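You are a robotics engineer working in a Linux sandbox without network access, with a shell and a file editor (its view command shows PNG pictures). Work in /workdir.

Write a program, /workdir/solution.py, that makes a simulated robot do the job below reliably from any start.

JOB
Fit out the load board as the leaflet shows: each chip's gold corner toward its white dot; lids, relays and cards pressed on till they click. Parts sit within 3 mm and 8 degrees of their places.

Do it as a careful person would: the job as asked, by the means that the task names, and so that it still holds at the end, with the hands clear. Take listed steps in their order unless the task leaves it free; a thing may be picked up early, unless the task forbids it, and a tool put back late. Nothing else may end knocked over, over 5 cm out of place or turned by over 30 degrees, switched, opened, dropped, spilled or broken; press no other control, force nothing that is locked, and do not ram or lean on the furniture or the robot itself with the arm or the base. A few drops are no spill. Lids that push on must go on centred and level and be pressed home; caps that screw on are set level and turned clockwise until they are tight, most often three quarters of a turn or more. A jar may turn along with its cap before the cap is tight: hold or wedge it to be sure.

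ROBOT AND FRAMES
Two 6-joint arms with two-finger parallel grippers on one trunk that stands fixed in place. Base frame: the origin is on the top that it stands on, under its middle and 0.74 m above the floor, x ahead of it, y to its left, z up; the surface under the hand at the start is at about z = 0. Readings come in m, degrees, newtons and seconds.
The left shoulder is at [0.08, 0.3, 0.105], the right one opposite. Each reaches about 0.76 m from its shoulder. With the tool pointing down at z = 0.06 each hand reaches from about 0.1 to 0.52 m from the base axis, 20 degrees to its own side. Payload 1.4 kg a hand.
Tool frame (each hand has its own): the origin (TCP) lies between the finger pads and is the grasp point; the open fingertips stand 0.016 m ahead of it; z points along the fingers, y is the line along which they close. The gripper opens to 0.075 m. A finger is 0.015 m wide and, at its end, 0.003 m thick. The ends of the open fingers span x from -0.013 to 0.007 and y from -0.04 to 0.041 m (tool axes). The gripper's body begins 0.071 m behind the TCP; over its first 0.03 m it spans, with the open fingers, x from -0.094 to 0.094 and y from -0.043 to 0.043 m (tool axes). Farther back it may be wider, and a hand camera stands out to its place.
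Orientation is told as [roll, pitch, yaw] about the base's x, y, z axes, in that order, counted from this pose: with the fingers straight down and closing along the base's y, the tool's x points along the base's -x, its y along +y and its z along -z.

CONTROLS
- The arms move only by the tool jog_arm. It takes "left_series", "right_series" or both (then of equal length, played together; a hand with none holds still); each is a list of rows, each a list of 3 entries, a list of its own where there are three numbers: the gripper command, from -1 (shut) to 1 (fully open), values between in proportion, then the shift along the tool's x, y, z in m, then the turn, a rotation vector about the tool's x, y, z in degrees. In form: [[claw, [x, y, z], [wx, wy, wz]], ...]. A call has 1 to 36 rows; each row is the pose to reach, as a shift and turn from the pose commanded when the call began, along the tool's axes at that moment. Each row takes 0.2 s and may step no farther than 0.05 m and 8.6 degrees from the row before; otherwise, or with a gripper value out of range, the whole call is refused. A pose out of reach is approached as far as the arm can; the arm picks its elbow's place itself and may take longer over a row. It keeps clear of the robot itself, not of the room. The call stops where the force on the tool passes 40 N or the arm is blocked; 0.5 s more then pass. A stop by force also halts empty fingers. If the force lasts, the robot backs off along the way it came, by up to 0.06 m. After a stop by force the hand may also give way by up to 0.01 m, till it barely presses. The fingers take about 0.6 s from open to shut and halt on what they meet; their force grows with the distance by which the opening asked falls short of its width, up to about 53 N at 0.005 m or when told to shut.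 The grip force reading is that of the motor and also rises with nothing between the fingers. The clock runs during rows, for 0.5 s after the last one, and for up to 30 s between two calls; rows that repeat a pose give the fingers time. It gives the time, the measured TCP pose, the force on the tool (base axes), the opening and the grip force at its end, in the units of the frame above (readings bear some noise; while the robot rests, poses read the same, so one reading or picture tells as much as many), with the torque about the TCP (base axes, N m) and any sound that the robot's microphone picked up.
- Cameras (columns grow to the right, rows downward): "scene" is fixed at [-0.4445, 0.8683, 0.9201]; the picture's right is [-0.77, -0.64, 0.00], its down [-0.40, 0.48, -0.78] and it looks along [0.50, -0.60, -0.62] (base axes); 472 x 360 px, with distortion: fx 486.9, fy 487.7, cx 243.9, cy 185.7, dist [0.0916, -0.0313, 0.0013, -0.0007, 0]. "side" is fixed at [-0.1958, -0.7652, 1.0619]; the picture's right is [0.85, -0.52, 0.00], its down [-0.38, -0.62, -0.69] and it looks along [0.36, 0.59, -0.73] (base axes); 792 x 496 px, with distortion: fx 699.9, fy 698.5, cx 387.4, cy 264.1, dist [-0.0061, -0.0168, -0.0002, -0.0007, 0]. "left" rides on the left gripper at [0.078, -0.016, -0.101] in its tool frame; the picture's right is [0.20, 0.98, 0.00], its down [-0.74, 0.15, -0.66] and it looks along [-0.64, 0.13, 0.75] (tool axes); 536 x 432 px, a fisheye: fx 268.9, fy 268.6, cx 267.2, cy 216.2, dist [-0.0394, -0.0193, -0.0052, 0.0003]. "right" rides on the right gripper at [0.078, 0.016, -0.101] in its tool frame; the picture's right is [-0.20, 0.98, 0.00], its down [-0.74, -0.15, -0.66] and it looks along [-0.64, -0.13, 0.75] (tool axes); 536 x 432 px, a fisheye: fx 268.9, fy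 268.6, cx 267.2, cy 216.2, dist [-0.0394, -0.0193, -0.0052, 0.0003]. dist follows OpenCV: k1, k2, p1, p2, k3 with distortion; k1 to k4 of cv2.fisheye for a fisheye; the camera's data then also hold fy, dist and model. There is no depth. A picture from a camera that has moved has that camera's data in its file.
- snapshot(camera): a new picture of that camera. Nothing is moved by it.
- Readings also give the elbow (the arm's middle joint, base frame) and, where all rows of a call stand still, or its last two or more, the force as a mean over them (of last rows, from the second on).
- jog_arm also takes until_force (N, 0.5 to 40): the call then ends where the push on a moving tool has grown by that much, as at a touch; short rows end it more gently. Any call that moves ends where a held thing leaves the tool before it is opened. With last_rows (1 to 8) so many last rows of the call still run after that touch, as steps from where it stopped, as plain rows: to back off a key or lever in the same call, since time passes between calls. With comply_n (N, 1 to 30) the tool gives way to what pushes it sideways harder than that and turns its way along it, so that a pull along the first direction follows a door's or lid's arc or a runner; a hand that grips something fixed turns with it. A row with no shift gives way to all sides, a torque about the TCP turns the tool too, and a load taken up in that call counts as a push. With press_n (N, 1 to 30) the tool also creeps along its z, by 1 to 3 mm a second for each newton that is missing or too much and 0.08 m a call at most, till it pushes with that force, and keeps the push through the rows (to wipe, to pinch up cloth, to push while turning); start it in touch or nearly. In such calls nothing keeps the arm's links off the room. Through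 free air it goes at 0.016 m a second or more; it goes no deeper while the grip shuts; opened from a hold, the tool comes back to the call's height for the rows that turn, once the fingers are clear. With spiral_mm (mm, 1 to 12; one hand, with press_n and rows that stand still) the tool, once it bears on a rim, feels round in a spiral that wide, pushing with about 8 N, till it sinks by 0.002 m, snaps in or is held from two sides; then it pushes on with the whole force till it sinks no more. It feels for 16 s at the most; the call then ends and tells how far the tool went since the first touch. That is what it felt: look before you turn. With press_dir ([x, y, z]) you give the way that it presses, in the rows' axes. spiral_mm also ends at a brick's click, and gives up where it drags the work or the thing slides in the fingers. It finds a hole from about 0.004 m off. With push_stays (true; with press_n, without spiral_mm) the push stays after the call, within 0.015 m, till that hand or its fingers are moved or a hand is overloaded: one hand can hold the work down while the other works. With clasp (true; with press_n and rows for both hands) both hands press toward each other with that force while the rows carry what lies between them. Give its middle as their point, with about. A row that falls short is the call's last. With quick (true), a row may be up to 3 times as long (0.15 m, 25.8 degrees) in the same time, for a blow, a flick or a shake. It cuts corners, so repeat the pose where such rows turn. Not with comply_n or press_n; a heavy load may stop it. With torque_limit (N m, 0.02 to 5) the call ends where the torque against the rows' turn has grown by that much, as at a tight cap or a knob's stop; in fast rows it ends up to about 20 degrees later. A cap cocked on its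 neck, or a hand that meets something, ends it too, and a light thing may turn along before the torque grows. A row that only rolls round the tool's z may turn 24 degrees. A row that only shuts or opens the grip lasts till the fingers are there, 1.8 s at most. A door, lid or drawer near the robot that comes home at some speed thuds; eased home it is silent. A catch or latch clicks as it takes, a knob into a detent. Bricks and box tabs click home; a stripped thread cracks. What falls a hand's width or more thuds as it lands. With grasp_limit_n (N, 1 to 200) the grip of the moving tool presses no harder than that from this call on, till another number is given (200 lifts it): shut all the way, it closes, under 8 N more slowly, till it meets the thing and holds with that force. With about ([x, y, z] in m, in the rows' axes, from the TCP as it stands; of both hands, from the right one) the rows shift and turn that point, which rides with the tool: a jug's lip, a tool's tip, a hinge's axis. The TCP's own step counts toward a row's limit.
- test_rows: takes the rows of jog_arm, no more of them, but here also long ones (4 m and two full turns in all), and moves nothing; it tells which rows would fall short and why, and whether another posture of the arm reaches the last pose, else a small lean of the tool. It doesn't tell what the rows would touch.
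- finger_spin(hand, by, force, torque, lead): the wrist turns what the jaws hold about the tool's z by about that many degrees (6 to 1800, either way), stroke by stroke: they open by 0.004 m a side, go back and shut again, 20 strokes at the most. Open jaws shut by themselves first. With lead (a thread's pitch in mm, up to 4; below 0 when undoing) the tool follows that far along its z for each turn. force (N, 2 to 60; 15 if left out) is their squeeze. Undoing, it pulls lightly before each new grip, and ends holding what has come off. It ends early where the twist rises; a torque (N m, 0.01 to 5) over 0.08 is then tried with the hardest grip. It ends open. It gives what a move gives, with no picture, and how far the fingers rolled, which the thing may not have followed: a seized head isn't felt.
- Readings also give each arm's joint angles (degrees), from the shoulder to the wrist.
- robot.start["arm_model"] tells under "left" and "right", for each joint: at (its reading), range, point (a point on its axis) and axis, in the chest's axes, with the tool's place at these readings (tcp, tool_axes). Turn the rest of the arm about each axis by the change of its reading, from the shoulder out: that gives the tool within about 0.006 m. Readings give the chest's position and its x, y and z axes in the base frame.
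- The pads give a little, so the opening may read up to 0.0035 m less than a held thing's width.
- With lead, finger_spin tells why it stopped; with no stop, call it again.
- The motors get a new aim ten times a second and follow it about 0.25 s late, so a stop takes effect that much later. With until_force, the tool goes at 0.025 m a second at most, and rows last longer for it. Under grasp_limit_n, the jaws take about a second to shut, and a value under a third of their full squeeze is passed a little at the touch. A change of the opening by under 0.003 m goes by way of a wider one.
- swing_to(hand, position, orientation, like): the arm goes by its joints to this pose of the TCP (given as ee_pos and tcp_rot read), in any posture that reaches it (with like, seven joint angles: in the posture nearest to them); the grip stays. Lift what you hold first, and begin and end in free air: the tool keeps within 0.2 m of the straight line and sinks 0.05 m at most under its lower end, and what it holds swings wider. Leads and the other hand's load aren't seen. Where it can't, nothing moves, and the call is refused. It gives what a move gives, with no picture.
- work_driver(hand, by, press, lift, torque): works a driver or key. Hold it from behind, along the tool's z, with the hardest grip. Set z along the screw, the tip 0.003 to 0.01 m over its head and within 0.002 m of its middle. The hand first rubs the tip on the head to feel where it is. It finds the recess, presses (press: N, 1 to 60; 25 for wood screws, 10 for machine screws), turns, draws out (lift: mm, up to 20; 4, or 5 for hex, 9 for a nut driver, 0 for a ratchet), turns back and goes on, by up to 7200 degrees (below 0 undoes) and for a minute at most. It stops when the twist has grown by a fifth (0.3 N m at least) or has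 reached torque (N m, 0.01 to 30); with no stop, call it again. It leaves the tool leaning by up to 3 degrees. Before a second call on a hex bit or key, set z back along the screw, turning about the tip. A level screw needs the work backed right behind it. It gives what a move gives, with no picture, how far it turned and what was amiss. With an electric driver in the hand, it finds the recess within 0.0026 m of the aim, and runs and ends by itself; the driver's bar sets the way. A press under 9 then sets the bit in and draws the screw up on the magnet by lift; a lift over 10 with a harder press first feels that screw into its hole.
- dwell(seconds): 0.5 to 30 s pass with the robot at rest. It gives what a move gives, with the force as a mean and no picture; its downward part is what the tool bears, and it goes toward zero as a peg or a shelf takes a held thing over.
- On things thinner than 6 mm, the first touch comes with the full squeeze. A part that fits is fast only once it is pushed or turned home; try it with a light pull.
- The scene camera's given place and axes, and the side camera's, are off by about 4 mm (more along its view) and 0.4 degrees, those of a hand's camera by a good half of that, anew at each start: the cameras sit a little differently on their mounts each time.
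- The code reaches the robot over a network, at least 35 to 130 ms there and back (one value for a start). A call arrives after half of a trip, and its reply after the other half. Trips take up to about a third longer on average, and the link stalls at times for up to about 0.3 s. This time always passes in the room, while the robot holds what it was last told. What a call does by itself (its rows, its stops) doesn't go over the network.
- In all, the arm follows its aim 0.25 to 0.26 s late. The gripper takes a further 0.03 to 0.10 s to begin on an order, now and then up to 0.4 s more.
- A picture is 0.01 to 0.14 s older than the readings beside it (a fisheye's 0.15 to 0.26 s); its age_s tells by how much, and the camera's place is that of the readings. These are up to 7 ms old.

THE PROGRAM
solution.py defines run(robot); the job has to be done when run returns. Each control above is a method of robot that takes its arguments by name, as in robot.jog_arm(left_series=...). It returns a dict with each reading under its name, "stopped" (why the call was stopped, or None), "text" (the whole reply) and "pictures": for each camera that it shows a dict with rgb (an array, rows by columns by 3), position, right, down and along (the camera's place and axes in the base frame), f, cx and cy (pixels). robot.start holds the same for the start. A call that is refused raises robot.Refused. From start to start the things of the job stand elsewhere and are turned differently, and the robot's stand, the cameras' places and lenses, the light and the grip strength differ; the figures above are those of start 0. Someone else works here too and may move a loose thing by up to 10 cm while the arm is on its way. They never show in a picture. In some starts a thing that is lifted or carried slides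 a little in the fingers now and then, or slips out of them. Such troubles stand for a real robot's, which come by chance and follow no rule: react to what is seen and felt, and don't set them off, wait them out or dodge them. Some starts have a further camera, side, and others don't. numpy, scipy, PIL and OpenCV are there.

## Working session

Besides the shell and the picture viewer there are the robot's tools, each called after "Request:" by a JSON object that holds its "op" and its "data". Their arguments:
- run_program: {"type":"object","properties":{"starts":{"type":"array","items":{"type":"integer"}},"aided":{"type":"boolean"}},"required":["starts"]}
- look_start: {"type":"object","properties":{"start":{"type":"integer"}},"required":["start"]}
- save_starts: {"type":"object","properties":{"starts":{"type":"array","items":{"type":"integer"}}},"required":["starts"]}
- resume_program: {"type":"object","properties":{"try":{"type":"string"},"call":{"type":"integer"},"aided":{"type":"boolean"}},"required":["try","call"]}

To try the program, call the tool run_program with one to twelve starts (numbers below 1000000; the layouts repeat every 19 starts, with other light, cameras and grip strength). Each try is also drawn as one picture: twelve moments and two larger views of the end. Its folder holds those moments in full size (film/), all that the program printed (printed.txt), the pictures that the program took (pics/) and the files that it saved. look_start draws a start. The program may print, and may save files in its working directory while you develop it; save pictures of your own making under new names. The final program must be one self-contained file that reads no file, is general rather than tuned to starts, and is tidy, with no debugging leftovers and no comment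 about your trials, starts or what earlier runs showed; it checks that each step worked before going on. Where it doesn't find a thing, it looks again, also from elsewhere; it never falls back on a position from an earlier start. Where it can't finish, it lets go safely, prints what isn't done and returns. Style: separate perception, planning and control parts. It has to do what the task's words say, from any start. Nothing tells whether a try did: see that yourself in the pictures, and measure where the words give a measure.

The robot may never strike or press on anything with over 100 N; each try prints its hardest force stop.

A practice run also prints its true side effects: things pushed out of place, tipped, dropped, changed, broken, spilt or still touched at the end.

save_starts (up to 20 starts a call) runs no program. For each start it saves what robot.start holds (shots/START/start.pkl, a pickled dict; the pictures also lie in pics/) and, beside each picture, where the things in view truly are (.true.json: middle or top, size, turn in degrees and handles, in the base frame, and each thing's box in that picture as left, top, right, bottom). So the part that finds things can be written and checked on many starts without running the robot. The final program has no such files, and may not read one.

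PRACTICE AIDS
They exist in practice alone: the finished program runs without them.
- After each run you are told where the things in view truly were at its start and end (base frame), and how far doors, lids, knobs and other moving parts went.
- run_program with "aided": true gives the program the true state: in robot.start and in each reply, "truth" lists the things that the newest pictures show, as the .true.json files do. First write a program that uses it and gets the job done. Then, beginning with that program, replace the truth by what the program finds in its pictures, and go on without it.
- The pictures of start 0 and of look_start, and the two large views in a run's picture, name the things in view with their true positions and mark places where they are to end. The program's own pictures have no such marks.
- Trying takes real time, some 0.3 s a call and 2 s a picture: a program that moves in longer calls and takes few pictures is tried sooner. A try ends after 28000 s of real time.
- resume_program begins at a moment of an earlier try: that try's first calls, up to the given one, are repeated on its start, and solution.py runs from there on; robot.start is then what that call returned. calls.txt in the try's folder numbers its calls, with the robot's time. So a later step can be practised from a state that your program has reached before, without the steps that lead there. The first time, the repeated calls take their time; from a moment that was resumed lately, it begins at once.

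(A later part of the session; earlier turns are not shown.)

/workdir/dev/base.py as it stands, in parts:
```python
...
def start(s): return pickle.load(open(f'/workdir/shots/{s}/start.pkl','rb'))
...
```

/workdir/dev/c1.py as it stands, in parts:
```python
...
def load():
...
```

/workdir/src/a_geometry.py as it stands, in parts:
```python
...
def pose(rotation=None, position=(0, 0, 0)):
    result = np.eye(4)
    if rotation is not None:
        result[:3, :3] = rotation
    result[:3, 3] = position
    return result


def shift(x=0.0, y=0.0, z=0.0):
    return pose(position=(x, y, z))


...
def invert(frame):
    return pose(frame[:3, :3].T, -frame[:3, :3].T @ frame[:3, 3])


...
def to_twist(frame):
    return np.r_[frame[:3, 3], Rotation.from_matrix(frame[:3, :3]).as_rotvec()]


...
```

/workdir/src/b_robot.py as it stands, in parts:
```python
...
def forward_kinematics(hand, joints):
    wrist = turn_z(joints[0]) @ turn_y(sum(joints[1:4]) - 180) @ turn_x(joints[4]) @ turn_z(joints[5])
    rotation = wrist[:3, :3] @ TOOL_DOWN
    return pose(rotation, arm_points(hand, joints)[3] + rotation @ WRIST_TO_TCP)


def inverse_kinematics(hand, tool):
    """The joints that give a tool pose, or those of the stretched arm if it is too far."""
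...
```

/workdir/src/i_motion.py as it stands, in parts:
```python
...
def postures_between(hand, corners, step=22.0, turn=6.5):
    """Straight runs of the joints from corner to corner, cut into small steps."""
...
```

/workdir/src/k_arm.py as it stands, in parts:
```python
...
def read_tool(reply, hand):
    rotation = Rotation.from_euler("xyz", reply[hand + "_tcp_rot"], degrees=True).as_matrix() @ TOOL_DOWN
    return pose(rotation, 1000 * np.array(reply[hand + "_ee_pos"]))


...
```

Request:
{"op": "run_program", "data": {"starts": [0,7]}}

```text
start 0: the program ran to its end; ended at 104 s after 50 calls; force stops 0; side effects: none; picture: runs/007_start0/film.png
truly, at the start (base frame, m): contact block middle [0.338, 0.319, 0.009], turned 77.0 degrees; chip nest middle [0.203, 0.335, 0.007], turned 176.0 degrees; set-up chip middle [0.297, -0.158, 0.025], turned -90.0 degrees; heat sink middle [0.4, 0.066, 0.014], turned -156.0 degrees; contact block middle [0.415, 0.371, 0.009], turned -126.0 degrees; chip nest middle [0.301, 0.426, 0.007], turned -47.0 degrees; set-up chip middle [0.297, -0.206, 0.025], turned 0.0 degrees; heat sink middle [0.48, -0.26, 0.014], turned 57.0 degrees; socket lid middle [0.533, 0.397, 0.005], turned 100.0 degrees; socket lid middle [0.421, 0.16, 0.005], turned 45.0 degrees; orange relay middle [0.397, 0.003, 0.015], turned 2.0 degrees; white relay middle [0.444, -0.178, 0.015], turned 2.0 degrees; orange relay middle [0.137, -0.187, 0.015], turned -104.0 degrees; orange relay middle [0.566, -0.146, 0.015], turned -38.0 degrees; red plug-in card middle [0.153, -0.292, 0.004], turned 37.0 degrees; yellow plug-in card middle [0.176, 0.098, 0.004], turned -149.0 degrees
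truly, at the end (base frame, m): contact block middle [0.338, 0.319, 0.009], turned 77.0 degrees; chip nest middle [0.203, 0.335, 0.007], turned 176.0 degrees; set-up chip middle [0.297, -0.158, 0.025], turned -90.0 degrees; heat sink middle [0.4, 0.066, 0.014], turned -156.0 degrees; contact block middle [0.415, 0.371, 0.009], turned -126.0 degrees; chip nest middle [0.301, 0.426, 0.007], turned -47.0 degrees; set-up chip middle [0.297, -0.206, 0.025], turned 0.0 degrees; heat sink middle [0.48, -0.26, 0.014], turned 57.0 degrees; socket lid middle [0.533, 0.397, 0.005], turned 100.0 degrees; socket lid middle [0.421, 0.16, 0.005], turned 45.0 degrees; white relay middle [0.444, -0.178, 0.015], turned 2.0 degrees; orange relay middle [0.137, -0.187, 0.015], turned -104.0 degrees; orange relay middle [0.566, -0.146, 0.015], turned -38.0 degrees; red plug-in card middle [0.153, -0.292, 0.004], turned 37.0 degrees; yellow plug-in card middle [0.176, 0.098, 0.004], turned -149.0 degrees; parts holder middle [0.317, -0.18, 0.011], turned -90.0 degrees
r 15 [ 0.13 -0.01 -0.55  0.56 -0.46  0.34]
l 10 [-0.17  0.01 -0.42  0.41  0.23  0.06]
l 19 [-0.07  0.17  0.02  0.11 -0.32 -0.3 ]
r 18 [-0.25  0.22  0.21 -0.44  0.93 -0.59]
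r 11 [ 0.05 -0.1   0.59 -0.18 -0.51  0.11]
r 7 [ 0.02  0.03  0.09  0.1  -0.02  0.32]
r 7 [-0.06  0.12 -0.91 -0.   -0.05 -0.26]
r 24 [ 0.12 -0.08  0.32  0.23  0.23  0.18]
r 8 [-0.11 -0.41  0.22 -0.06 -0.46 -0.44]
r 8 [-0.19  0.19 -0.14  0.48  0.44  0.54]
r 40 [ 0.37 -0.25  0.71 -0.66  0.04 -0.16]
l 19 [ 0.9  -0.46  0.26 -0.02 -0.1  -0.25]
l 14 [-0.26  0.11  0.15 -0.17  0.04  0.21]
l 6 [-0.26 -0.02  0.06 -0.44  0.41 -0.04]
l 9 [-0.1   0.33 -0.2  -0.02 -0.24  0.45]
l 10 [ 0.26  0.52 -0.3   0.61  0.14 -0.33]
l 9 [-0.66 -0.23  0.57 -0.6  -0.34  0.7 ]
l 39 [ 0.15  0.52 -0.71  0.16  0.42 -0.37]
l 8 [ 0.29 -0.6   0.53 -0.46 -0.23 -0.12]
l 7 [ 0.29 -0.    0.    0.29  0.19 -0.34]
l 5 [-0.2  -0.26  0.24 -0.03 -0.23  0.35]
l 7 [-0.14  0.02 -0.03  0.3   0.19  0.22]
r 7 [-0.09  0.12 -0.41  0.14 -0.31  0.02]
r 5 [ 0.42 -0.15  0.49 -0.35  0.19 -0.3 ]
r 4 [-0.18  1.07 -1.02  0.66 -0.17 -0.06]
r 4 [-0.12 -0.47  0.33 -0.24  0.2   0.39]
22 Counter({'right': 6, 'left': 6}) [283.24  74.01  14.3 ] 101 20

start 7: the program ran to its end; ended at 113 s after 48 calls; force stops 0; side effects: none; picture: runs/007_start7/film.png
truly, at the start (base frame, m): contact block middle [0.444, 0.154, 0.009], turned 101.0 degrees; chip nest middle [0.259, 0.327, 0.007], turned -64.0 degrees; set-up chip middle [0.301, -0.143, 0.025], turned -91.0 degrees; heat sink middle [0.459, -0.188, 0.014], turned -79.0 degrees; contact block middle [0.334, 0.444, 0.009], turned -28.0 degrees; chip nest middle [0.173, 0.332, 0.007], turned 100.0 degrees; set-up chip middle [0.301, -0.191, 0.025], turned -1.0 degrees; heat sink middle [0.348, -0.105, 0.018], turned 13.0 degrees; socket lid middle [0.38, 0.363, 0.005], turned 141.0 degrees; socket lid middle [0.496, 0.336, 0.005], turned -73.0 degrees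; orange relay middle [0.181, -0.073, 0.015], turned -60.0 degrees; white relay middle [0.138, -0.123, 0.015], turned -116.0 degrees; orange relay middle [0.431, 0.011, 0.015], turned -96.0 degrees; orange relay middle [0.347, -0.289, 0.015], turned 119.0 degrees; red plug-in card middle [0.113, 0.006, 0.004], turned 0.0 degrees; yellow plug-in card middle [0.414, -0.057, 0.011], turned -90.0 degrees
truly, at the end (base frame, m): contact block middle [0.444, 0.154, 0.009], turned 101.0 degrees; chip nest middle [0.259, 0.327, 0.007], turned -64.0 degrees; set-up chip middle [0.301, -0.143, 0.025], turned -91.0 degrees; heat sink middle [0.459, -0.188, 0.014], turned -79.0 degrees; contact block middle [0.334, 0.444, 0.009], turned -28.0 degrees; chip nest middle [0.173, 0.332, 0.007], turned 100.0 degrees; set-up chip middle [0.301, -0.191, 0.025], turned -1.0 degrees; heat sink middle [0.348, -0.105, 0.018], turned 13.0 degrees; socket lid middle [0.38, 0.363, 0.005], turned 141.0 degrees; socket lid middle [0.496, 0.336, 0.005], turned -73.0 degrees; orange relay middle [0.181, -0.073, 0.015], turned -60.0 degrees; white relay middle [0.138, -0.123, 0.015], turned -116.0 degrees; orange relay middle [0.431, 0.011, 0.015], turned -96.0 degrees; orange relay middle [0.347, -0.289, 0.015], turned 119.0 degrees; red plug-in card middle [0.113, 0.006, 0.004], turned 0.0 degrees; yellow plug-in card middle [0.414, -0.057, 0.011], turned -90.0 degrees
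r 16 [ 0.09  0.2  -0.16  0.36 -0.04  0.66]
l 10 [-0.07  0.02 -0.05  0.12  0.34 -0.12]
l 18 [ 0.36 -0.06  0.16  0.   -0.72 -0.06]
r 18 [ 0.27 -0.44  0.14 -0.41 -0.11 -1.69]
r 11 [-0.23  0.02  0.15 -0.05  0.19  0.78]
r 7 [-0.23  0.67 -0.82  0.6  -0.29  0.41]
r 7 [-0.28  0.34  1.22 -0.61  0.27 -0.41]
r 11 [-0.02 -0.54  0.05  0.29 -0.05  0.53]
r 29 [ 0.14  0.34 -0.56 -0.33  0.36 -0.67]
r 7 [-0.03  0.38 -0.07  0.75 -0.4   0.32]
r 40 [-0.01  0.06  0.17 -0.43  0.27  0.66]
l 19 [-0.32 -0.47  0.2  -0.23  0.45  0.08]
l 13 [ 0.1   0.75 -0.78  0.15 -0.1  -0.15]
l 5 [-0.21 -0.04  0.67 -0.27 -0.    0.27]
l 15 [ 0.1  -0.02 -0.24  0.38  0.19  0.  ]
l 9 [-0.16 -0.72  0.57 -0.2   0.12  0.46]
l 9 [ 0.25  0.59 -0.94  0.42 -0.38 -0.48]
l 36 [-0.08  0.23  0.12 -0.44  0.36 -0.15]
l 5 [ 0.06  0.02 -0.07  0.33 -0.18  0.1 ]
l 7 [ 0.06 -0.11  0.09 -0.12  0.5  -0.3 ]
l 18 [-0.02 -0.38  0.33  0.02 -0.67  0.11]
l 10 [-0.07  0.54 -0.33  0.39  0.46  0.15]
r 7 [ 0.09 -0.58  0.07  0.09 -0.75 -0.59]
r 12 [ 0.21  0.45  0.19 -0.85  0.22 -0.09]
r 9 [-0.2   0.58 -0.7   0.7  -0.11 -0.03]
21 Counter({'left': 6, 'right': 5}) [277.3   76.05  14.3 ] 105 21
```

```bash
cd /workdir/dev; python -c "
from base import *
for s in range(19):
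    r=start(s);print(s,r['left_ee_pos'],r['left_tcp_rot'],r['right_ee_pos'],r['right_tcp_rot'],r['left_joint angles'])
"; cat mot.py; head -30 ../runs/007_start0/calls.txt
```

```text
0 [0.3977, 0.2956, 0.1164] [-0.3, 0.7, 0.1] [0.3969, -0.2962, 0.1205] [0.3, 1.7, 0.0] [0.5, 25.3, 0.0, 75.6, 79.9, 89.7, 0.6]
1 [0.396, 0.2966, 0.1153] [-0.2, 1.1, 0.1] [0.3973, -0.2966, 0.121] [0.1, 1.6, 0.0] [0.4, 25.3, 0.0, 75.9, 79.9, 89.7, 0.5]
2 [0.3942, 0.2957, 0.1166] [-0.3, 1.6, 0.0] [0.397, -0.2965, 0.1202] [0.3, 1.7, 0.0] [0.5, 25.3, 0.0, 75.8, 80.5, 89.6, 0.5]
3 [0.3962, 0.2962, 0.1094] [-0.3, 1.1, 0.1] [0.3985, -0.2959, 0.1249] [0.4, 0.5, -0.1] [0.5, 25.2, 0.0, 77.4, 78.5, 89.7, 0.5]
4 [0.3977, 0.2961, 0.1198] [-0.2, 0.7, 0.1] [0.3973, -0.2957, 0.1207] [0.5, 1.6, 0.1] [0.4, 25.3, 0.0, 74.9, 80.5, 89.8, 0.6]
5 [0.3933, 0.2961, 0.1158] [-0.2, 1.8, 0.1] [0.397, -0.2954, 0.1209] [0.5, 1.8, 0.2] [0.5, 25.3, 0.0, 76.0, 80.5, 89.8, 0.5]
6 [0.3977, 0.2957, 0.1107] [-0.3, 0.7, 0.1] [0.3981, -0.2956, 0.1213] [0.6, 1.2, 0.9] [0.5, 25.2, 0.0, 77.0, 78.4, 89.7, 0.6]
7 [0.3973, 0.2964, 0.111] [-0.2, 0.7, 0.2] [0.3983, -0.2957, 0.1206] [0.3, 1.3, 0.0] [0.4, 25.2, 0.0, 77.1, 78.5, 89.8, 0.6]
8 [0.3976, 0.2961, 0.1155] [-0.3, 0.7, 0.1] [0.3981, -0.296, 0.1203] [0.4, 1.4, 0.0] [0.4, 25.3, 0.0, 76.0, 79.5, 89.7, 0.5]
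9 [0.3964, 0.2961, 0.1152] [-0.3, 1.1, 0.1] [0.3974, -0.2961, 0.1208] [0.3, 1.7, -0.1] [0.4, 25.3, 0.0, 76.0, 79.8, 89.7, 0.5]
10 [0.3961, 0.2959, 0.1161] [-0.3, 1.1, 0.0] [0.3965, -0.2954, 0.1217] [0.5, 1.8, -0.1] [0.5, 25.3, 0.0, 75.8, 80.0, 89.7, 0.5]
11 [0.3944, 0.296, 0.1203] [-0.3, 1.6, 0.1] [0.397, -0.2962, 0.1256] [0.3, 1.5, -0.2] [0.5, 25.4, 0.0, 74.7, 81.5, 89.7, 0.6]
12 [0.3964, 0.2959, 0.123] [-0.4, 1.1, 0.0] [0.3995, -0.2963, 0.1266] [0.3, 1.0, 0.0] [0.4, 25.5, 0.0, 73.9, 81.7, 89.6, 0.5]
13 [0.3963, 0.2961, 0.1288] [-0.4, 1.1, 0.1] [0.3976, -0.2957, 0.1232] [0.4, 0.8, -0.2] [0.4, 25.6, 0.0, 72.5, 83.1, 89.6, 0.5]
14 [0.3979, 0.2956, 0.118] [-0.4, 0.7, 0.0] [0.3968, -0.2952, 0.1207] [0.5, 1.7, 0.1] [0.5, 25.3, 0.0, 75.3, 80.1, 89.6, 0.5]
15 [0.3984, 0.2957, 0.1203] [-0.3, 0.6, 0.1] [0.3963, -0.2962, 0.1208] [0.3, 1.8, -0.2] [0.5, 25.4, 0.0, 74.5, 80.7, 89.7, 0.6]
16 [0.3961, 0.2961, 0.115] [-0.3, 1.1, 0.1] [0.3973, -0.2962, 0.1208] [0.3, 1.6, -0.1] [0.5, 25.3, 0.0, 76.0, 79.8, 89.7, 0.6]
17 [0.3957, 0.2959, 0.1146] [-0.4, 1.2, 0.1] [0.3972, -0.2965, 0.1206] [0.3, 1.8, -0.2] [0.4, 25.3, 0.0, 76.2, 79.7, 89.6, 0.6]
18 [0.3962, 0.2956, 0.1143] [-0.4, 1.0, 0.0] [0.3981, -0.2959, 0.1204] [0.4, 1.5, -0.1] [0.5, 25.2, 0.0, 76.3, 79.5, 89.6, 0.5]
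from base import *
import time
L1,L2,L3,OFF=0.264,0.2522,0.074,np.array([0.044,0,0.1664])
BEND=13.76
def ik(h,T):
    R=T[:3,:3];W=T[:3,3]-R@OFF-np.array([0.06,0.3 if h=='left' else -0.3,0.105])
    psi=np.arctan2(W[1],W[0]);A=Rz(-np.degrees(psi))@R@R0
    phi,al,be=Rot.from_matrix(A).as_euler('YXZ')
    r=np.hypot(W[0],W[1])-0.02+L3*np.sin(phi);z=W[2]+L3*np.cos(phi)
    d=np.hypot(r,z);c=(d*d-L1*L1-L2*L2)/(2*L1*L2)
    if abs(c)>1: return None
    e=np.arccos(c);q2=np.arctan2(r,z)-np.arctan2(L2*np.sin(e),L1+L2*c)
    q3=np.degrees(e)+BEND;q2=np.degrees(q2)
    return np.array([np.degrees(psi),q2,q3,np.degrees(phi)+180-q2-q3,np.degrees(al),np.degrees(be)])
LO=np.array([-140,-85,20,-86,-85,-115]);HI=np.array([140,115,172,86.5,85,115])
def ok(h,T):
    q=ik(h,T);return q is not None and (q>LO).all() and (q<HI).all()
def fkq(h,q):
    psi,q2,q3,q4,al,be=q;phi=q2+q3+q4-180;s=lambda a:np.sin(np.radians(a));c=lambda a:np.cos(np.radians(a))
    r=0.02+L1*s(q2)+L2*s(q2+q3-BEND)-L3*s(phi);z=L1*c(q2)+L2*c(q2+q3-BEND)-L3*c(phi)
    R=Rz(psi)@Ry(phi)@Rx(al)@Rz(be)@R0
    W=np.array([0.06+r*c(psi),(0.3 if h=='left' else -0.3)+r*s(psi),0.105+z])
    return T_(R,W+R@OFF)
class Arm:
    def __init__(s,robot,h,log):
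        s.robot=robot;s.h=h;s.r=robot.start;s.cmd=tool(s.r,h);s.g=1.0;s.log=log
    @property
    def T(s): return tool(s.r,s.h)
    def rows(s,Ts,g=None,**kw):
        if g is not None: s.g=g
        for i in range(0,len(Ts),36):
            rows=[]
            for T in Ts[i:i+36]:
                D=inv(s.cmd)@T;rows.append([float(s.g),D[:3,3].tolist(),np.degrees(logR(D[:3,:3])).tolist()])
            s.r=s.robot.jog_arm(**{s.h+'_series':rows},**kw);s.cmd=Ts[i:i+36][-1].copy()
            if s.r['stopped']: print('STOP',s.r['stopped']);break
        return s.r
    def line(s,T,step=0.04,ang=7.5,hold=0,**kw):
        A=s.cmd;w=logR(A[:3,:3].T@T[:3,:3]);d=T[:3,3]-A[:3,3]
        n=int(max(1,np.ceil(np.linalg.norm(d)/step),np.ceil(np.degrees(np.linalg.norm(w))/ang)))
        return s.rows([T_(A[:3,:3]@rv(w*k/n),A[:3,3]+d*k/n) for k in range(1,n+1)]+[T]*hold,**kw)
    def swing(s,T):
        s.r=s.robot.swing_to(hand=s.h,position=T[:3,3].tolist(),orientation=rpy(T[:3,:3]).tolist());s.cmd=T.copy();return s.r
    def snap(s,tag='',cam=None):
        r=s.robot.snapshot(camera=cam or s.h);p=r['pictures'][cam or s.h]
        e=dict(tag=tag,h=s.h,cam=cam or s.h,pic=p,r={k:v for k,v in s.r.items() if k not in('pictures','text','truth')},truth=r.get('truth'),cmd=s.cmd.copy(),g=s.g)
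        s.log.append(e);return e
    def err(s):
        D=s.T;return np.round((D[:3,3]-s.cmd[:3,3])*1000,1),np.round(np.degrees(logR(D[:3,:3]@s.cmd[:3,:3].T)),1)
1 7.2 s jog_arm
2 10.0 s jog_arm
3 10.1 s snapshot
4 14.8 s jog_arm
5 19.2 s jog_arm
6 19.3 s snapshot
7 23.1 s jog_arm
8 23.2 s snapshot
9 26.1 s jog_arm
10 26.2 s snapshot
11 29.2 s jog_arm
12 29.2 s snapshot
13 36.0 s jog_arm
14 36.0 s snapshot
15 39.4 s jog_arm
16 39.5 s snapshot
17 43.1 s jog_arm
18 43.2 s snapshot
19 52.4 s jog_arm
20 54.0 s jog_arm
21 58.7 s jog_arm
22 58.7 s snapshot
23 63.4 s jog_arm
24 63.5 s snapshot
25 66.6 s jog_arm
26 66.6 s snapshot
27 70.0 s jog_arm
28 70.0 s snapshot
29 73.5 s jog_arm
30 73.6 s snapshot
```

View /workdir/runs/007_start0/film.png

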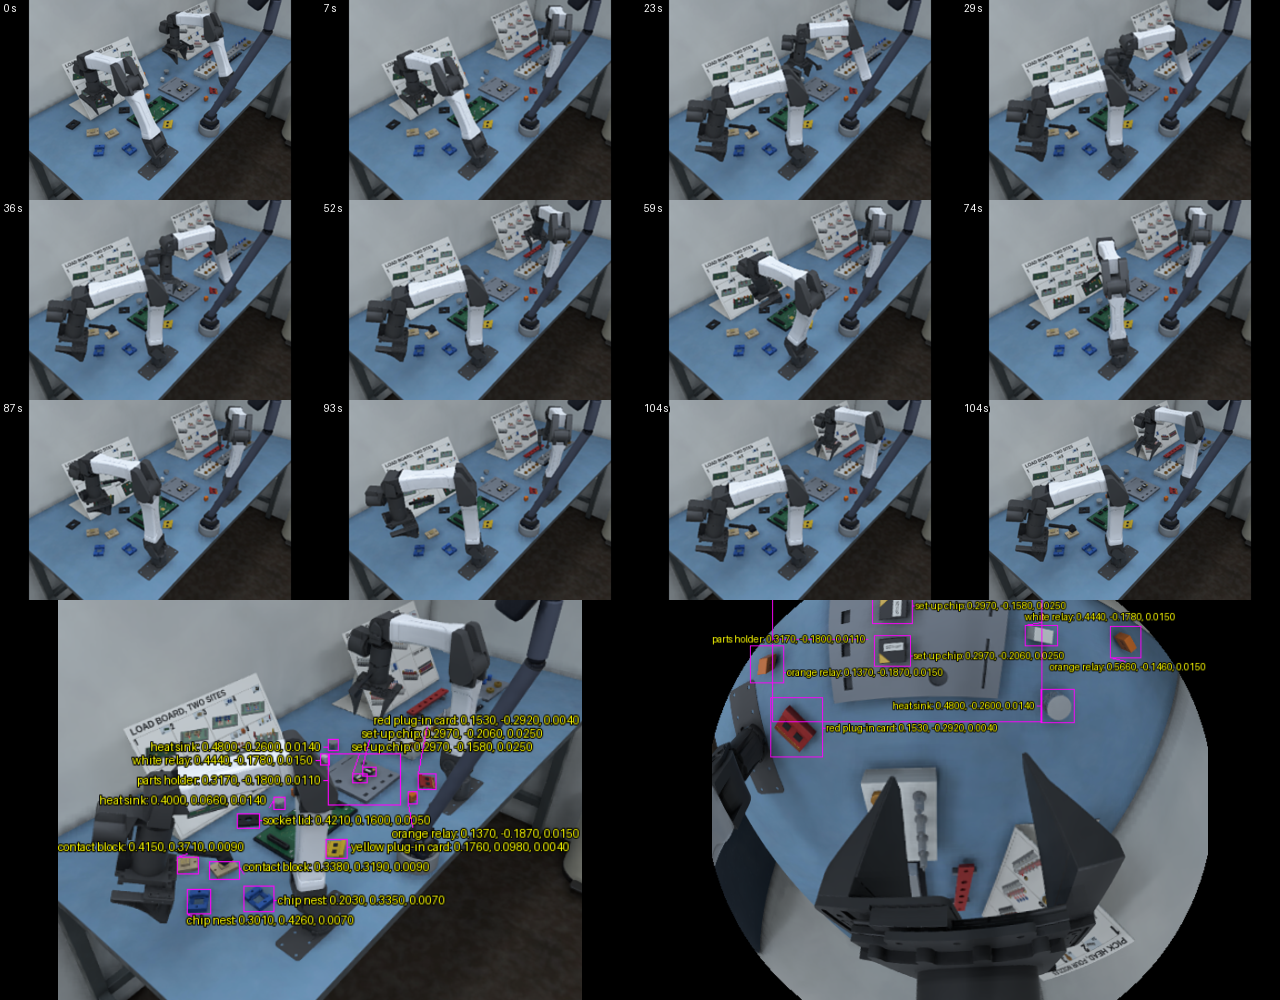

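```bash
cd /workdir; cp solution.py dev/stub_survey.py; cat > solution.py <<'E'
import os;os.environ['OMP_NUM_THREADS']=os.environ['OPENBLAS_NUM_THREADS']='1'
import sys,time,pickle;sys.path[:0]=['/workdir/src','/workdir/dev']
from l_survey import *
np.set_printoptions(precision=2,suppress=True,linewidth=170)
def run(robot):
    h='left';log=[]
    rd=lambda r:inverse_kinematics(h,read_tool(r,h))
    st=dict(c=None)
    def swing(q):
        T=forward_kinematics(h,q)
        r=robot.swing_to(hand=h,position=(T[:3,3]/1000).tolist(),orientation=Rotation.from_matrix(T[:3,:3]@TOOL_DOWN).as_euler('xyz',degrees=True).tolist())
        st['c']=T;log.append(('swing',q,rd(r),r['time']));return r
    def rows(Ts,tag,g=1.0,**k):
        b=invert(st['c']);tw=[to_twist(b@T) for T in Ts]
        r=robot.jog_arm(left_series=[[g,(t[:3]/1000).tolist(),np.degrees(t[3:]).tolist()] for t in tw],**k)
        st['c']=Ts[-1];log.append((tag,inverse_kinematics(h,Ts[-1]),rd(r),r['time']));return r
    q0=np.array([10,10,85,80,0,0.])
    r=swing(q0);print(r['text'],rd(r)-q0)
    rng=np.random.default_rng(0)
    for mode in('fast','ease','fast','ease'):
        for i in range(8):
            q=q0+rng.uniform(-1,1,6)*[25,10,6,5,15,50]
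            a=inverse_kinematics(h,st['c']);way=postures_between(h,[a,q])
            if mode=='ease':
                way=way[:-1]+[q+(way[-2]-q)*s for s in(.5,.25,.1,.03,0)]
            else: way=way+[q]
            r=rows([forward_kinematics(h,x) for x in way],mode)
    r=swing(np.array([30,20,90,70,0,0.]));T=st['c'].copy();print(T[:3,3])
    def show(tag,r): print(tag,'cmd',st['c'][:3,3],'read',1000*np.array(r[h+'_ee_pos']),r[h+'_wrist_force'],r['stopped'],round(r['time'],1))
    print(robot.test_rows(left_series=[[1,[0,0,0.0],[0,0,0]],[1,[-0.9,0,0.0],[0,0,0]]])['text'])
    T=pose(TOOL_DOWN,(400,540,60))
    r=swing(inverse_kinematics(h,T));show('above',r)
    r=rows([T]*4,'shut',g=-1)
    line=lambda z0,z1,n:[shift(z=z-60)@T for z in np.linspace(z0,z1,n+1)[1:]]
    def rel(dz,n,tag,**k):
        r=rows([shift(z=d)@st['c'] for d in np.linspace(0,dz,n+1)[1:]],tag,g=-1,**k);show(tag,r);return r
    for F in(6,15):
        r=rel(-70,14,'down',until_force=F);print(r['text'])
        rel(0,2,'hold');rel(2,2,'up2');rel(2,2,'up2');rel(4,2,'up4');rel(4,2,'up4');rel(4,2,'up4');rel(20,4,'up20');rel(-10,4,'dn10')
        r=swing(inverse_kinematics(h,T));show('above',r)
    rel(-30,6,'down')
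    r=rel(0,10,'press',press_n=10);print(r['text'])
    r=rel(0,10,'press',press_n=20);print(r['text'])
    rel(0,2,'hold');rel(2,2,'up2');rel(2,2,'up2');rel(4,2,'up4');rel(4,2,'up4');rel(4,2,'up4');rel(20,4,'up20');rel(-10,4,'dn10')
    r=swing(inverse_kinematics(h,T));show('above',r)
    pickle.dump(log,open('log.pkl','wb'))
E
```

```text
(no output)
```

Request:
{"op": "run_program", "data": {"starts": [0], "aided": true}}

```text
start 0: the program ran to its end; ended at 141 s after 69 calls; force stops 0; side effects: none; picture: runs/008_start0/film.png
truly, at the start (base frame, m): contact block middle [0.338, 0.319, 0.009], turned 77.0 degrees; chip nest middle [0.203, 0.335, 0.007], turned 176.0 degrees; set-up chip middle [0.297, -0.158, 0.025], turned -90.0 degrees; heat sink middle [0.4, 0.066, 0.014], turned -156.0 degrees; contact block middle [0.415, 0.371, 0.009], turned -126.0 degrees; chip nest middle [0.301, 0.426, 0.007], turned -47.0 degrees; set-up chip middle [0.297, -0.206, 0.025], turned 0.0 degrees; heat sink middle [0.48, -0.26, 0.014], turned 57.0 degrees; socket lid middle [0.533, 0.397, 0.005], turned 100.0 degrees; socket lid middle [0.421, 0.16, 0.005], turned 45.0 degrees; orange relay middle [0.397, 0.003, 0.015], turned 2.0 degrees; white relay middle [0.444, -0.178, 0.015], turned 2.0 degrees; orange relay middle [0.137, -0.187, 0.015], turned -104.0 degrees; orange relay middle [0.566, -0.146, 0.015], turned -38.0 degrees; red plug-in card middle [0.153, -0.292, 0.004], turned 37.0 degrees; yellow plug-in card middle [0.176, 0.098, 0.004], turned -149.0 degrees
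truly, at the end (base frame, m): contact block middle [0.338, 0.319, 0.009], turned 77.0 degrees; chip nest middle [0.203, 0.335, 0.007], turned 176.0 degrees; set-up chip middle [0.297, -0.158, 0.025], turned -90.0 degrees; heat sink middle [0.4, 0.066, 0.014], turned -156.0 degrees; contact block middle [0.415, 0.371, 0.009], turned -126.0 degrees; chip nest middle [0.301, 0.426, 0.007], turned -47.0 degrees; set-up chip middle [0.297, -0.206, 0.025], turned 0.0 degrees; heat sink middle [0.48, -0.26, 0.014], turned 57.0 degrees; socket lid middle [0.533, 0.397, 0.005], turned 100.0 degrees; socket lid middle [0.421, 0.16, 0.005], turned 45.0 degrees; orange relay middle [0.397, 0.003, 0.015], turned 2.0 degrees; white relay middle [0.444, -0.178, 0.015], turned 2.0 degrees; orange relay middle [0.137, -0.187, 0.015], turned -104.0 degrees; orange relay middle [0.566, -0.146, 0.015], turned -38.0 degrees; red plug-in card middle [0.153, -0.292, 0.004], turned 37.0 degrees; yellow plug-in card middle [0.176, 0.098, 0.004], turned -149.0 degrees
0.] read [402.5 540.9  17.3] [5.8, 2.1, 9.3] None 129.1
time: 129.1
left_ee_pos: [0.4025, 0.5409, 0.0173]
left_tcp_rot: [0.6, -0.9, -0.1]
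left_wrist_force: [5.8, 2.1, 9.3]
left_mean force: [2.94, 1.76, 6.04]
left_moment: [-0.11, 0.05, -0.01]
left_width: 0.0002
left_grip_force: 37.1
left_joint angles: [-31.9, 43.5, 0.0, 69.0, 66.4, 90.0, -32.0]
left_elbow: [0.2323, 0.4068, 0.2983]
right_ee_pos: [0.3971, -0.2962, 0.1205]
right_tcp_rot: [0.3, 1.7, 0.0]
right_wrist_force: [-0.7, 0.0, 0.1]
right_mean force: [-0.1, 0.15, -0.13]
right_moment: [0.0, -0.01, 0.0]
right_width: 0.075
right_grip_force: 0.1
right_joint angles: [0.4, 26.2, 0.0, 73.6, 81.9, 89.7, 0.5]
right_elbow: [0.1968, -0.302, 0.3398]
left joints allow a turn about the tool's z of: [80.0, -150.0]
chest position: [-0.0, -0.0001, 0.1052]
chest axes: [[1.0, 0.0, 0.0001], [0.0, 1.0, 0.0002], [-0.0001, -0.0002, 1.0]]
press cmd [400. 540.  30.] read [402.1 541.5  15.7] [4.0, 1.1, 18.1] None 131.7
time: 131.7
left_ee_pos: [0.4021, 0.5415, 0.0157]
left_tcp_rot: [1.6, -1.3, 0.0]
left_wrist_force: [4.0, 1.1, 18.1]
left_mean force: [4.3, 1.74, 16.32]
left_moment: [-0.17, 0.15, 0.0]
left_width: 0.0002
left_grip_force: 37.3
left_joint angles: [-31.8, 42.5, 0.0, 71.0, 64.5, 90.7, -31.8]
left_elbow: [0.2308, 0.4013, 0.297]
right_ee_pos: [0.3971, -0.2962, 0.1205]
right_tcp_rot: [0.3, 1.7, 0.0]
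right_wrist_force: [-0.9, 0.0, -0.8]
right_mean force: [0.05, -0.19, -0.01]
right_moment: [-0.03, 0.03, 0.02]
right_width: 0.075
right_grip_force: 0.0
right_joint angles: [0.4, 26.2, 0.0, 73.6, 81.9, 89.7, 0.5]
right_elbow: [0.1968, -0.302, 0.3398]
left joints allow a turn about the tool's z of: [80.0, -150.0]
chest position: [-0.0, -0.0001, 0.1052]
chest axes: [[1.0, 0.0, 0.0002], [0.0, 1.0, 0.0003], [-0.0002, -0.0003, 1.0]]
hold cmd [400. 540.  30.] read [402.1 541.5  15.8] [3.6, 1.0, 17.9] None 132.6
up2 cmd [400. 540.  32.] read [402.  541.6  15.9] [2.8, 0.5, 16.1] None 133.6
up2 cmd [400. 540.  34.] read [402.  541.6  16. ] [2.7, 1.0, 15.5] None 134.6
up4 cmd [400. 540.  38.] read [401.9 541.2  16.2] [0.5, 0.7, 14.5] None 135.5
up4 cmd [400. 540.  42.] read [401.9 541.2  16.4] [-3.2, -2.3, 11.6] None 136.5
up4 cmd [400. 540.  46.] read [401.8 541.3  16.7] [-1.0, -1.6, 10.2] None 137.4
up20 cmd [400. 540.  66.] read [401.  541.3  17.7] [-7.1, -5.0, 0.7] None 138.8
dn10 cmd [400. 540.  56.] read [402.  541.4  17.3] [-1.8, -1.5, 5.5] None 140.2
above cmd [400. 540.  60.] read [398.8 539.4  61.5] [-3.4, -3.5, -2.4] None 141.1
```

```bash
cd /workdir; grep -v '^right_\|^chest\|elbow\|grip_force\|allow' runs/008_start0/printed.txt | head -90; python - <<'E'
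import pickle,numpy as np
np.set_printoptions(precision=2,suppress=True,linewidth=170)
L=pickle.load(open('runs/008_start0/log.pkl','rb'))
p=None
for t,c,r,tm in L[:34]:
    print(t,'move',(c-p).round(0) if p is not None else '', 'lag',c-r, 'lag*dir',(c-r)*np.sign(c-p) if p is not None else '');p=c
E
```

```text
time: 0.9
left_ee_pos: [0.349, 0.3502, 0.1607]
left_tcp_rot: [-0.2, -5.2, 10.1]
left_wrist_force: [3.3, 0.4, 2.0]
left_moment: [0.03, -0.01, -0.04]
left_width: 0.0748
left_joint angles: [-10.0, 10.1, 0.0, 84.7, 80.0, 89.8, 0.2]
[334.53 458.5   85.27]
left hand would fall short: row 2 (row 2: joint 4 at its end (1 is at the shoulder); short by 0.79 m and 0.0 degrees; no clear posture reaches the last pose from here)
above cmd [400. 540.  60.] read [400.5 539.1  63.5] [-6.3, -4.5, -1.5] None 97.7
down cmd [400. 540. -10.] read [400.7 539.1  18.6] [-4.1, -2.3, -0.7] stopped in row 12 (left hand): the force on the tool changed by as much as was asked; the commanded pose now lies on the row's line, as far along as the tool got 102.4
time: 102.4
left_ee_pos: [0.4007, 0.5391, 0.0186]
left_tcp_rot: [0.2, -0.4, 0.0]
left_wrist_force: [-4.1, -2.3, -0.7]
left_moment: [0.04, -0.04, 0.03]
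left_width: 0.0002
left_joint angles: [-31.9, 43.4, 0.0, 68.9, 67.2, 90.0, -31.9]
stopped in row 12 (left hand): the force on the tool changed by as much as was asked; the commanded pose now lies on the row's line, as far along as the tool got
hold cmd [400. 540. -10.] read [400.  539.   19.7] [-3.7, -2.6, -0.3] None 103.4
up2 cmd [400. 540.  -8.] read [400.5 539.4  21.9] [-3.0, -2.4, -0.5] None 104.3
up2 cmd [400. 540.  -6.] read [399.6 539.3  22.5] [-3.3, -2.7, -0.9] None 105.3
up4 cmd [400. 540.  -2.] read [399.3 539.3  25.6] [-2.2, -1.3, -0.6] None 106.3
up4 cmd [400. 540.   2.] read [398.7 538.7  28.5] [-2.7, -1.6, -1.0] None 107.2
up4 cmd [400. 540.   6.] read [399.1 539.1  31.8] [-2.6, -2.0, -0.6] None 108.2
up20 cmd [400. 540.  26.] read [399.4 539.1  50.3] [-2.0, -2.7, -0.4] None 109.5
dn10 cmd [400. 540.  16.] read [400.2 540.6  45.1] [1.9, 0.2, 1.4] None 110.9
above cmd [400. 540.  60.] read [398.8 539.3  57.6] [-3.5, -1.5, -1.6] None 111.7
down cmd [400. 540. -10.] read [397.4 538.6  18.4] [-4.1, -3.6, 1.2] stopped in row 14 (left hand): the force on the tool changed by as much as was asked; the commanded pose now lies on the row's line, as far along as the tool got 115.4
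time: 115.4
left_ee_pos: [0.3974, 0.5386, 0.0184]
left_tcp_rot: [-0.2, 0.2, 0.0]
left_wrist_force: [-4.1, -3.6, 1.2]
left_moment: [0.04, -0.02, -0.02]
left_width: 0.0002
left_joint angles: [-32.0, 43.4, 0.0, 69.1, 67.7, 89.9, -32.0]
stopped in row 14 (left hand): the force on the tool changed by as much as was asked; the commanded pose now lies on the row's line, as far along as the tool got
hold cmd [400. 540. -10.] read [397.6 538.1  18.4] [-3.5, -2.7, 0.0] None 116.3
up2 cmd [400. 540.  -8.] read [399.3 539.7  20.6] [-6.5, -4.5, -0.2] None 117.4
up2 cmd [400. 540.  -6.] read [400.  539.6  22.1] [-1.8, -0.9, 0.0] None 118.4
up4 cmd [400. 540.  -2.] read [399.5 539.6  25.1] [-5.2, -3.2, -2.4] None 119.3
up4 cmd [400. 540.   2.] read [399.7 539.9  29.8] [-0.4, 0.5, -0.6] None 120.3
up4 cmd [400. 540.   6.] read [398.8 539.4  31.2] [-2.5, -1.0, -0.9] None 121.2
up20 cmd [400. 540.  26.] read [398.5 539.   50. ] [-3.6, -1.9, -2.4] None 122.6
dn10 cmd [400. 540.  16.] read [400.6 539.7  43.9] [3.2, 1.8, 1.6] None 124.0
above cmd [400. 540.  60.] read [399.  539.7  57.8] [-2.0, -1.2, -1.4] None 124.8
down cmd [400. 540.  30.] read [401.5 540.3  32.8] [1.5, 0.6, 1.9] None 126.5
press cmd [400. 540.  30.] read [402.5 540.9  17.3] [5.8, 2.1, 9.3] None 129.1
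time: 129.1
left_ee_pos: [0.4025, 0.5409, 0.0173]
left_tcp_rot: [0.6, -0.9, -0.1]
left_wrist_force: [5.8, 2.1, 9.3]
left_mean force: [2.94, 1.76, 6.04]
left_moment: [-0.11, 0.05, -0.01]
left_width: 0.0002
left_joint angles: [-31.9, 43.5, 0.0, 69.0, 66.4, 90.0, -32.0]
press cmd [400. 540.  30.] read [402.1 541.5  15.7] [4.0, 1.1, 18.1] None 131.7
time: 131.7
left_ee_pos: [0.4021, 0.5415, 0.0157]
left_tcp_rot: [1.6, -1.3, 0.0]
left_wrist_force: [4.0, 1.1, 18.1]
left_mean force: [4.3, 1.74, 16.32]
left_moment: [-0.17, 0.15, 0.0]
left_width: 0.0002
left_joint angles: [-31.8, 42.5, 0.0, 71.0, 64.5, 90.7, -31.8]
hold cmd [400. 540.  30.] read [402.1 541.5  15.8] [3.6, 1.0, 17.9] None 132.6
up2 cmd [400. 540.  32.] read [402.  541.6  15.9] [2.8, 0.5, 16.1] None 133.6
up2 cmd [400. 540.  34.] read [402.  541.6  16. ] [2.7, 1.0, 15.5] None 134.6
up4 cmd [400. 540.  38.] read [401.9 541.2  16.2] [0.5, 0.7, 14.5] None 135.5
up4 cmd [400. 540.  42.] read [401.9 541.2  16.4] [-3.2, -2.3, 11.6] None 136.5
up4 cmd [400. 540.  46.] read [401.8 541.3  16.7] [-1.0, -1.6, 10.2] None 137.4
up20 cmd [400. 540.  66.] read [401.  541.3  17.7] [-7.1, -5.0, 0.7] None 138.8
dn10 cmd [400. 540.  56.] read [402.  541.4  17.3] [-1.8, -1.5, 5.5] None 140.2
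above cmd [400. 540.  60.] read [398.8 539.4  61.5] [-3.4, -3.5, -2.4] None 141.1
swing move  lag [ 0.02 -0.08  0.26  0.02  0.19 -0.12] lag*dir 
fast move [ 7. -5. -6. -5.  9. 41.] lag [ 0.21 -0.41 -0.65 -0.15  0.21  0.55] lag*dir [0.21 0.41 0.65 0.15 0.21 0.55]
fast move [ -2.   9.   6.   9.   0. -91.] lag [-0.24  0.64 -0.2   0.48 -0.01 -0.36] lag*dir [ 0.24  0.64 -0.2   0.48 -0.01  0.36]
fast move [ 13. -14.   2.  -8.   1.  54.] lag [ 0.11 -0.51  0.41 -0.43  0.2   0.66] lag*dir [0.11 0.51 0.41 0.43 0.2  0.66]
fast move [-28.   8.  -8.  -1.  -6.  11.] lag [-0.38  0.67 -0.45 -0.3  -0.22  0.27] lag*dir [0.38 0.67 0.45 0.3  0.22 0.27]
fast move [16. -1. 12.  9.  0.  0.] lag [ 0.1  -0.44 -0.02  0.7  -0.    0.35] lag*dir [ 0.1   0.44 -0.02  0.7  -0.    0.35]
fast move [  4.   0. -10.  -3.  -5. -34.] lag [ 0.38 -0.22 -0.6  -0.34 -0.47 -0.4 ] lag*dir [ 0.38 -0.22  0.6   0.34  0.47  0.4 ]
fast move [-10.  10.  10.  -4.   1.   1.] lag [-0.09  0.61  0.34 -0.34  0.43  0.07] lag*dir [0.09 0.61 0.34 0.34 0.43 0.07]
fast move [  5. -11.  -7.   5. -10.  30.] lag [ 0.06 -0.74 -0.27  0.17 -0.18  0.78] lag*dir [0.06 0.74 0.27 0.17 0.18 0.78]
ease move [-26.  10.   5.  -7.  19. -56.] lag [-0.22  0.31  0.27 -0.33  0.47 -0.34] lag*dir [0.22 0.31 0.27 0.33 0.47 0.34]
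ease move [ 13. -14.  -4.   6. -19.  -1.] lag [ 0.39 -0.7   0.06 -0.06 -0.57 -0.17] lag*dir [ 0.39  0.7  -0.06 -0.06  0.57  0.17]
ease move [ 3.  1. -4. -2.  2. 62.] lag [ 0.18  0.02  0.06 -0.21  0.04  0.37] lag*dir [ 0.18  0.02 -0.06  0.21  0.04  0.37]
ease move [-10.  15.   3.  -5.  10.  26.] lag [-0.37  0.72 -0.04 -0.15  0.24  0.79] lag*dir [ 0.37  0.72 -0.04  0.15  0.24  0.79]
ease move [12.  0.  2.  3. -0.  7.] lag [ 0.17  0.36  0.33  0.12 -0.19  0.53] lag*dir [0.17 0.36 0.33 0.12 0.19 0.53]
ease move [ 25. -10.   3.   1.  -3. -21.] lag [ 0.22 -0.8   0.63 -0.29 -0.37 -0.17] lag*dir [ 0.22  0.8   0.63 -0.29  0.37  0.17]
ease move [-27.   5.  -1.   4. -12.  -6.] lag [-0.54  0.44 -0.57  0.29 -0.18 -0.12] lag*dir [0.54 0.44 0.57 0.29 0.18 0.12]
ease move [26.  5. -8. -1. 26. 23.] lag [ 0.1   0.5  -0.52  0.06  0.67  0.52] lag*dir [ 0.1   0.5   0.52 -0.06  0.67  0.52]
fast move [-39.   0.  11.  -0. -15. -72.] lag [-0.36  0.17  0.57 -0.09 -0.25 -0.23] lag*dir [0.36 0.17 0.57 0.09 0.25 0.23]
fast move [33. -1. -7. -3. -1. 70.] lag [ 0.33 -0.27 -0.92  0.22 -0.38  0.19] lag*dir [ 0.33  0.27  0.92 -0.22  0.38  0.19]
fast move [-38.  -4.   4.  -5.   8. -92.] lag [-0.19 -0.58  0.32 -0.39  0.57 -0.49] lag*dir [0.19 0.58 0.32 0.39 0.57 0.49]
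fast move [36. -4.  4.  0.  4.  5.] lag [ 0.47 -0.48 -0.06  0.28  0.27 -0.13] lag*dir [ 0.47  0.48 -0.06  0.28  0.27 -0.13]
fast move [-21.  -2.   0.   5. -17.  17.] lag [-0.26 -0.59 -0.2   0.24 -0.62  0.5 ] lag*dir [ 0.26  0.59 -0.2   0.24  0.62  0.5 ]
fast move [ 27.  -4. -10.  -3.  10.  31.] lag [ 0.24 -0.8  -0.29 -0.44  0.4   0.47] lag*dir [0.24 0.8  0.29 0.44 0.4  0.47]
fast move [-4.  7.  2.  1.  7.  7.] lag [ 0.29  0.27  0.79 -0.16  0.02 -0.13] lag*dir [-0.29  0.27  0.79 -0.16  0.02 -0.13]
fast move [  7.  -4.   3.   2.   1. -48.] lag [ 0.25 -0.48  0.26  0.25  0.16 -0.3 ] lag*dir [0.25 0.48 0.26 0.25 0.16 0.3 ]
ease move [-28.  11.  -6.   2. -13.  68.] lag [-0.39  0.56 -0.45  0.22 -0.5   0.69] lag*dir [0.39 0.56 0.45 0.22 0.5  0.69]
ease move [-20. -11.   0.  -2.  -4. -13.] lag [-0.16 -0.71  0.02  0.09 -0.09 -0.34] lag*dir [ 0.16  0.71  0.02 -0.09  0.09  0.34]
ease move [ 47.  -5.   9.  -6.   3. -27.] lag [ 0.17 -0.62  0.33 -0.18  0.33 -0.06] lag*dir [0.17 0.62 0.33 0.18 0.33 0.06]
ease move [-23.  17.  -1.   2.  -3.  43.] lag [-0.11  0.47 -0.19  0.08 -0.26  0.33] lag*dir [0.11 0.47 0.19 0.08 0.26 0.33]
ease move [ 20.  -9.  -5.   7.   1. -68.] lag [ 0.24 -0.63 -0.53  0.24  0.11 -0.31] lag*dir [0.24 0.63 0.53 0.24 0.11 0.31]
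ease move [-0.  6.  4. -0. 18. 57.] lag [ 0.22  0.3   0.59 -0.09  0.13  0.18] lag*dir [-0.22  0.3   0.59  0.09  0.13  0.18]
ease move [ -1. -11.  -6.  -3.  -6. -58.] lag [-0.08 -0.73 -0.25 -0.11  0.   -0.16] lag*dir [ 0.08  0.73  0.25  0.11 -0.    0.16]
ease move [-23.  13.   5.  -1. -16.  36.] lag [-0.31  0.64 -0.34  0.37 -0.41  0.37] lag*dir [ 0.31  0.64 -0.34 -0.37  0.41  0.37]
swing move [ 25.   2.   4. -11.   9.  -3.] lag [ 0.04  0.08  0.8  -0.28  0.1  -0.24] lag*dir [0.04 0.08 0.8  0.28 0.1  0.24]
```

```bash
cd /workdir; cat > solution.py <<'E'
import os;os.environ['OMP_NUM_THREADS']=os.environ['OPENBLAS_NUM_THREADS']='1'
import sys,time,pickle;sys.path[:0]=['/workdir/src','/workdir/dev']
from l_survey import *
np.set_printoptions(precision=2,suppress=True,linewidth=170)
def run(robot):
    h='left';log=[]
    rd=lambda r:inverse_kinematics(h,read_tool(r,h))
    st=dict(c=None)
    def swing(q):
        T=forward_kinematics(h,q)
        r=robot.swing_to(hand=h,position=(T[:3,3]/1000).tolist(),orientation=Rotation.from_matrix(T[:3,:3]@TOOL_DOWN).as_euler('xyz',degrees=True).tolist())
        st['c']=T;return r
    def rows(qs,tag,g=1.0,**k):
        Ts=[forward_kinematics(h,q) for q in qs]
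        b=invert(st['c']);tw=[to_twist(b@T) for T in Ts]
        r=robot.jog_arm(left_series=[[g,(t[:3]/1000).tolist(),np.degrees(t[3:]).tolist()] for t in tw],**k)
        st['c']=Ts[-1];log.append((tag,qs[-1],rd(r),np.r_[r.get(h+'_mean force',r[h+'_wrist_force']),r[h+'_moment']],r['time']));return r
    q0=np.array([-25,15,90,75,0,10.]);swing(q0)
    sg=np.array([1,-1,1,1,1,1.])
    for x in np.r_[np.arange(0,6,.15),np.arange(6,0,-.15)]:
        rows([q0+sg*x]*2,'ramp')
    rng=np.random.default_rng(1)
    for name,amps in(('d8',np.linspace(1.9,.5,8)),('d14',np.linspace(1.8,.5,14))):
      for i in range(14):
        q=q0+sg*3+rng.uniform(-1,1,6)*.3
        F=np.array([.25,.55,.45,.25,.33,.38])
        qs=[q+F*sg*a*(-1)**k for k,a in enumerate(amps) for _ in range(2)]+[q,q]
        rows(qs,name)
    pickle.dump(log,open('log.pkl','wb'))
E
```

```text
(no output)
```

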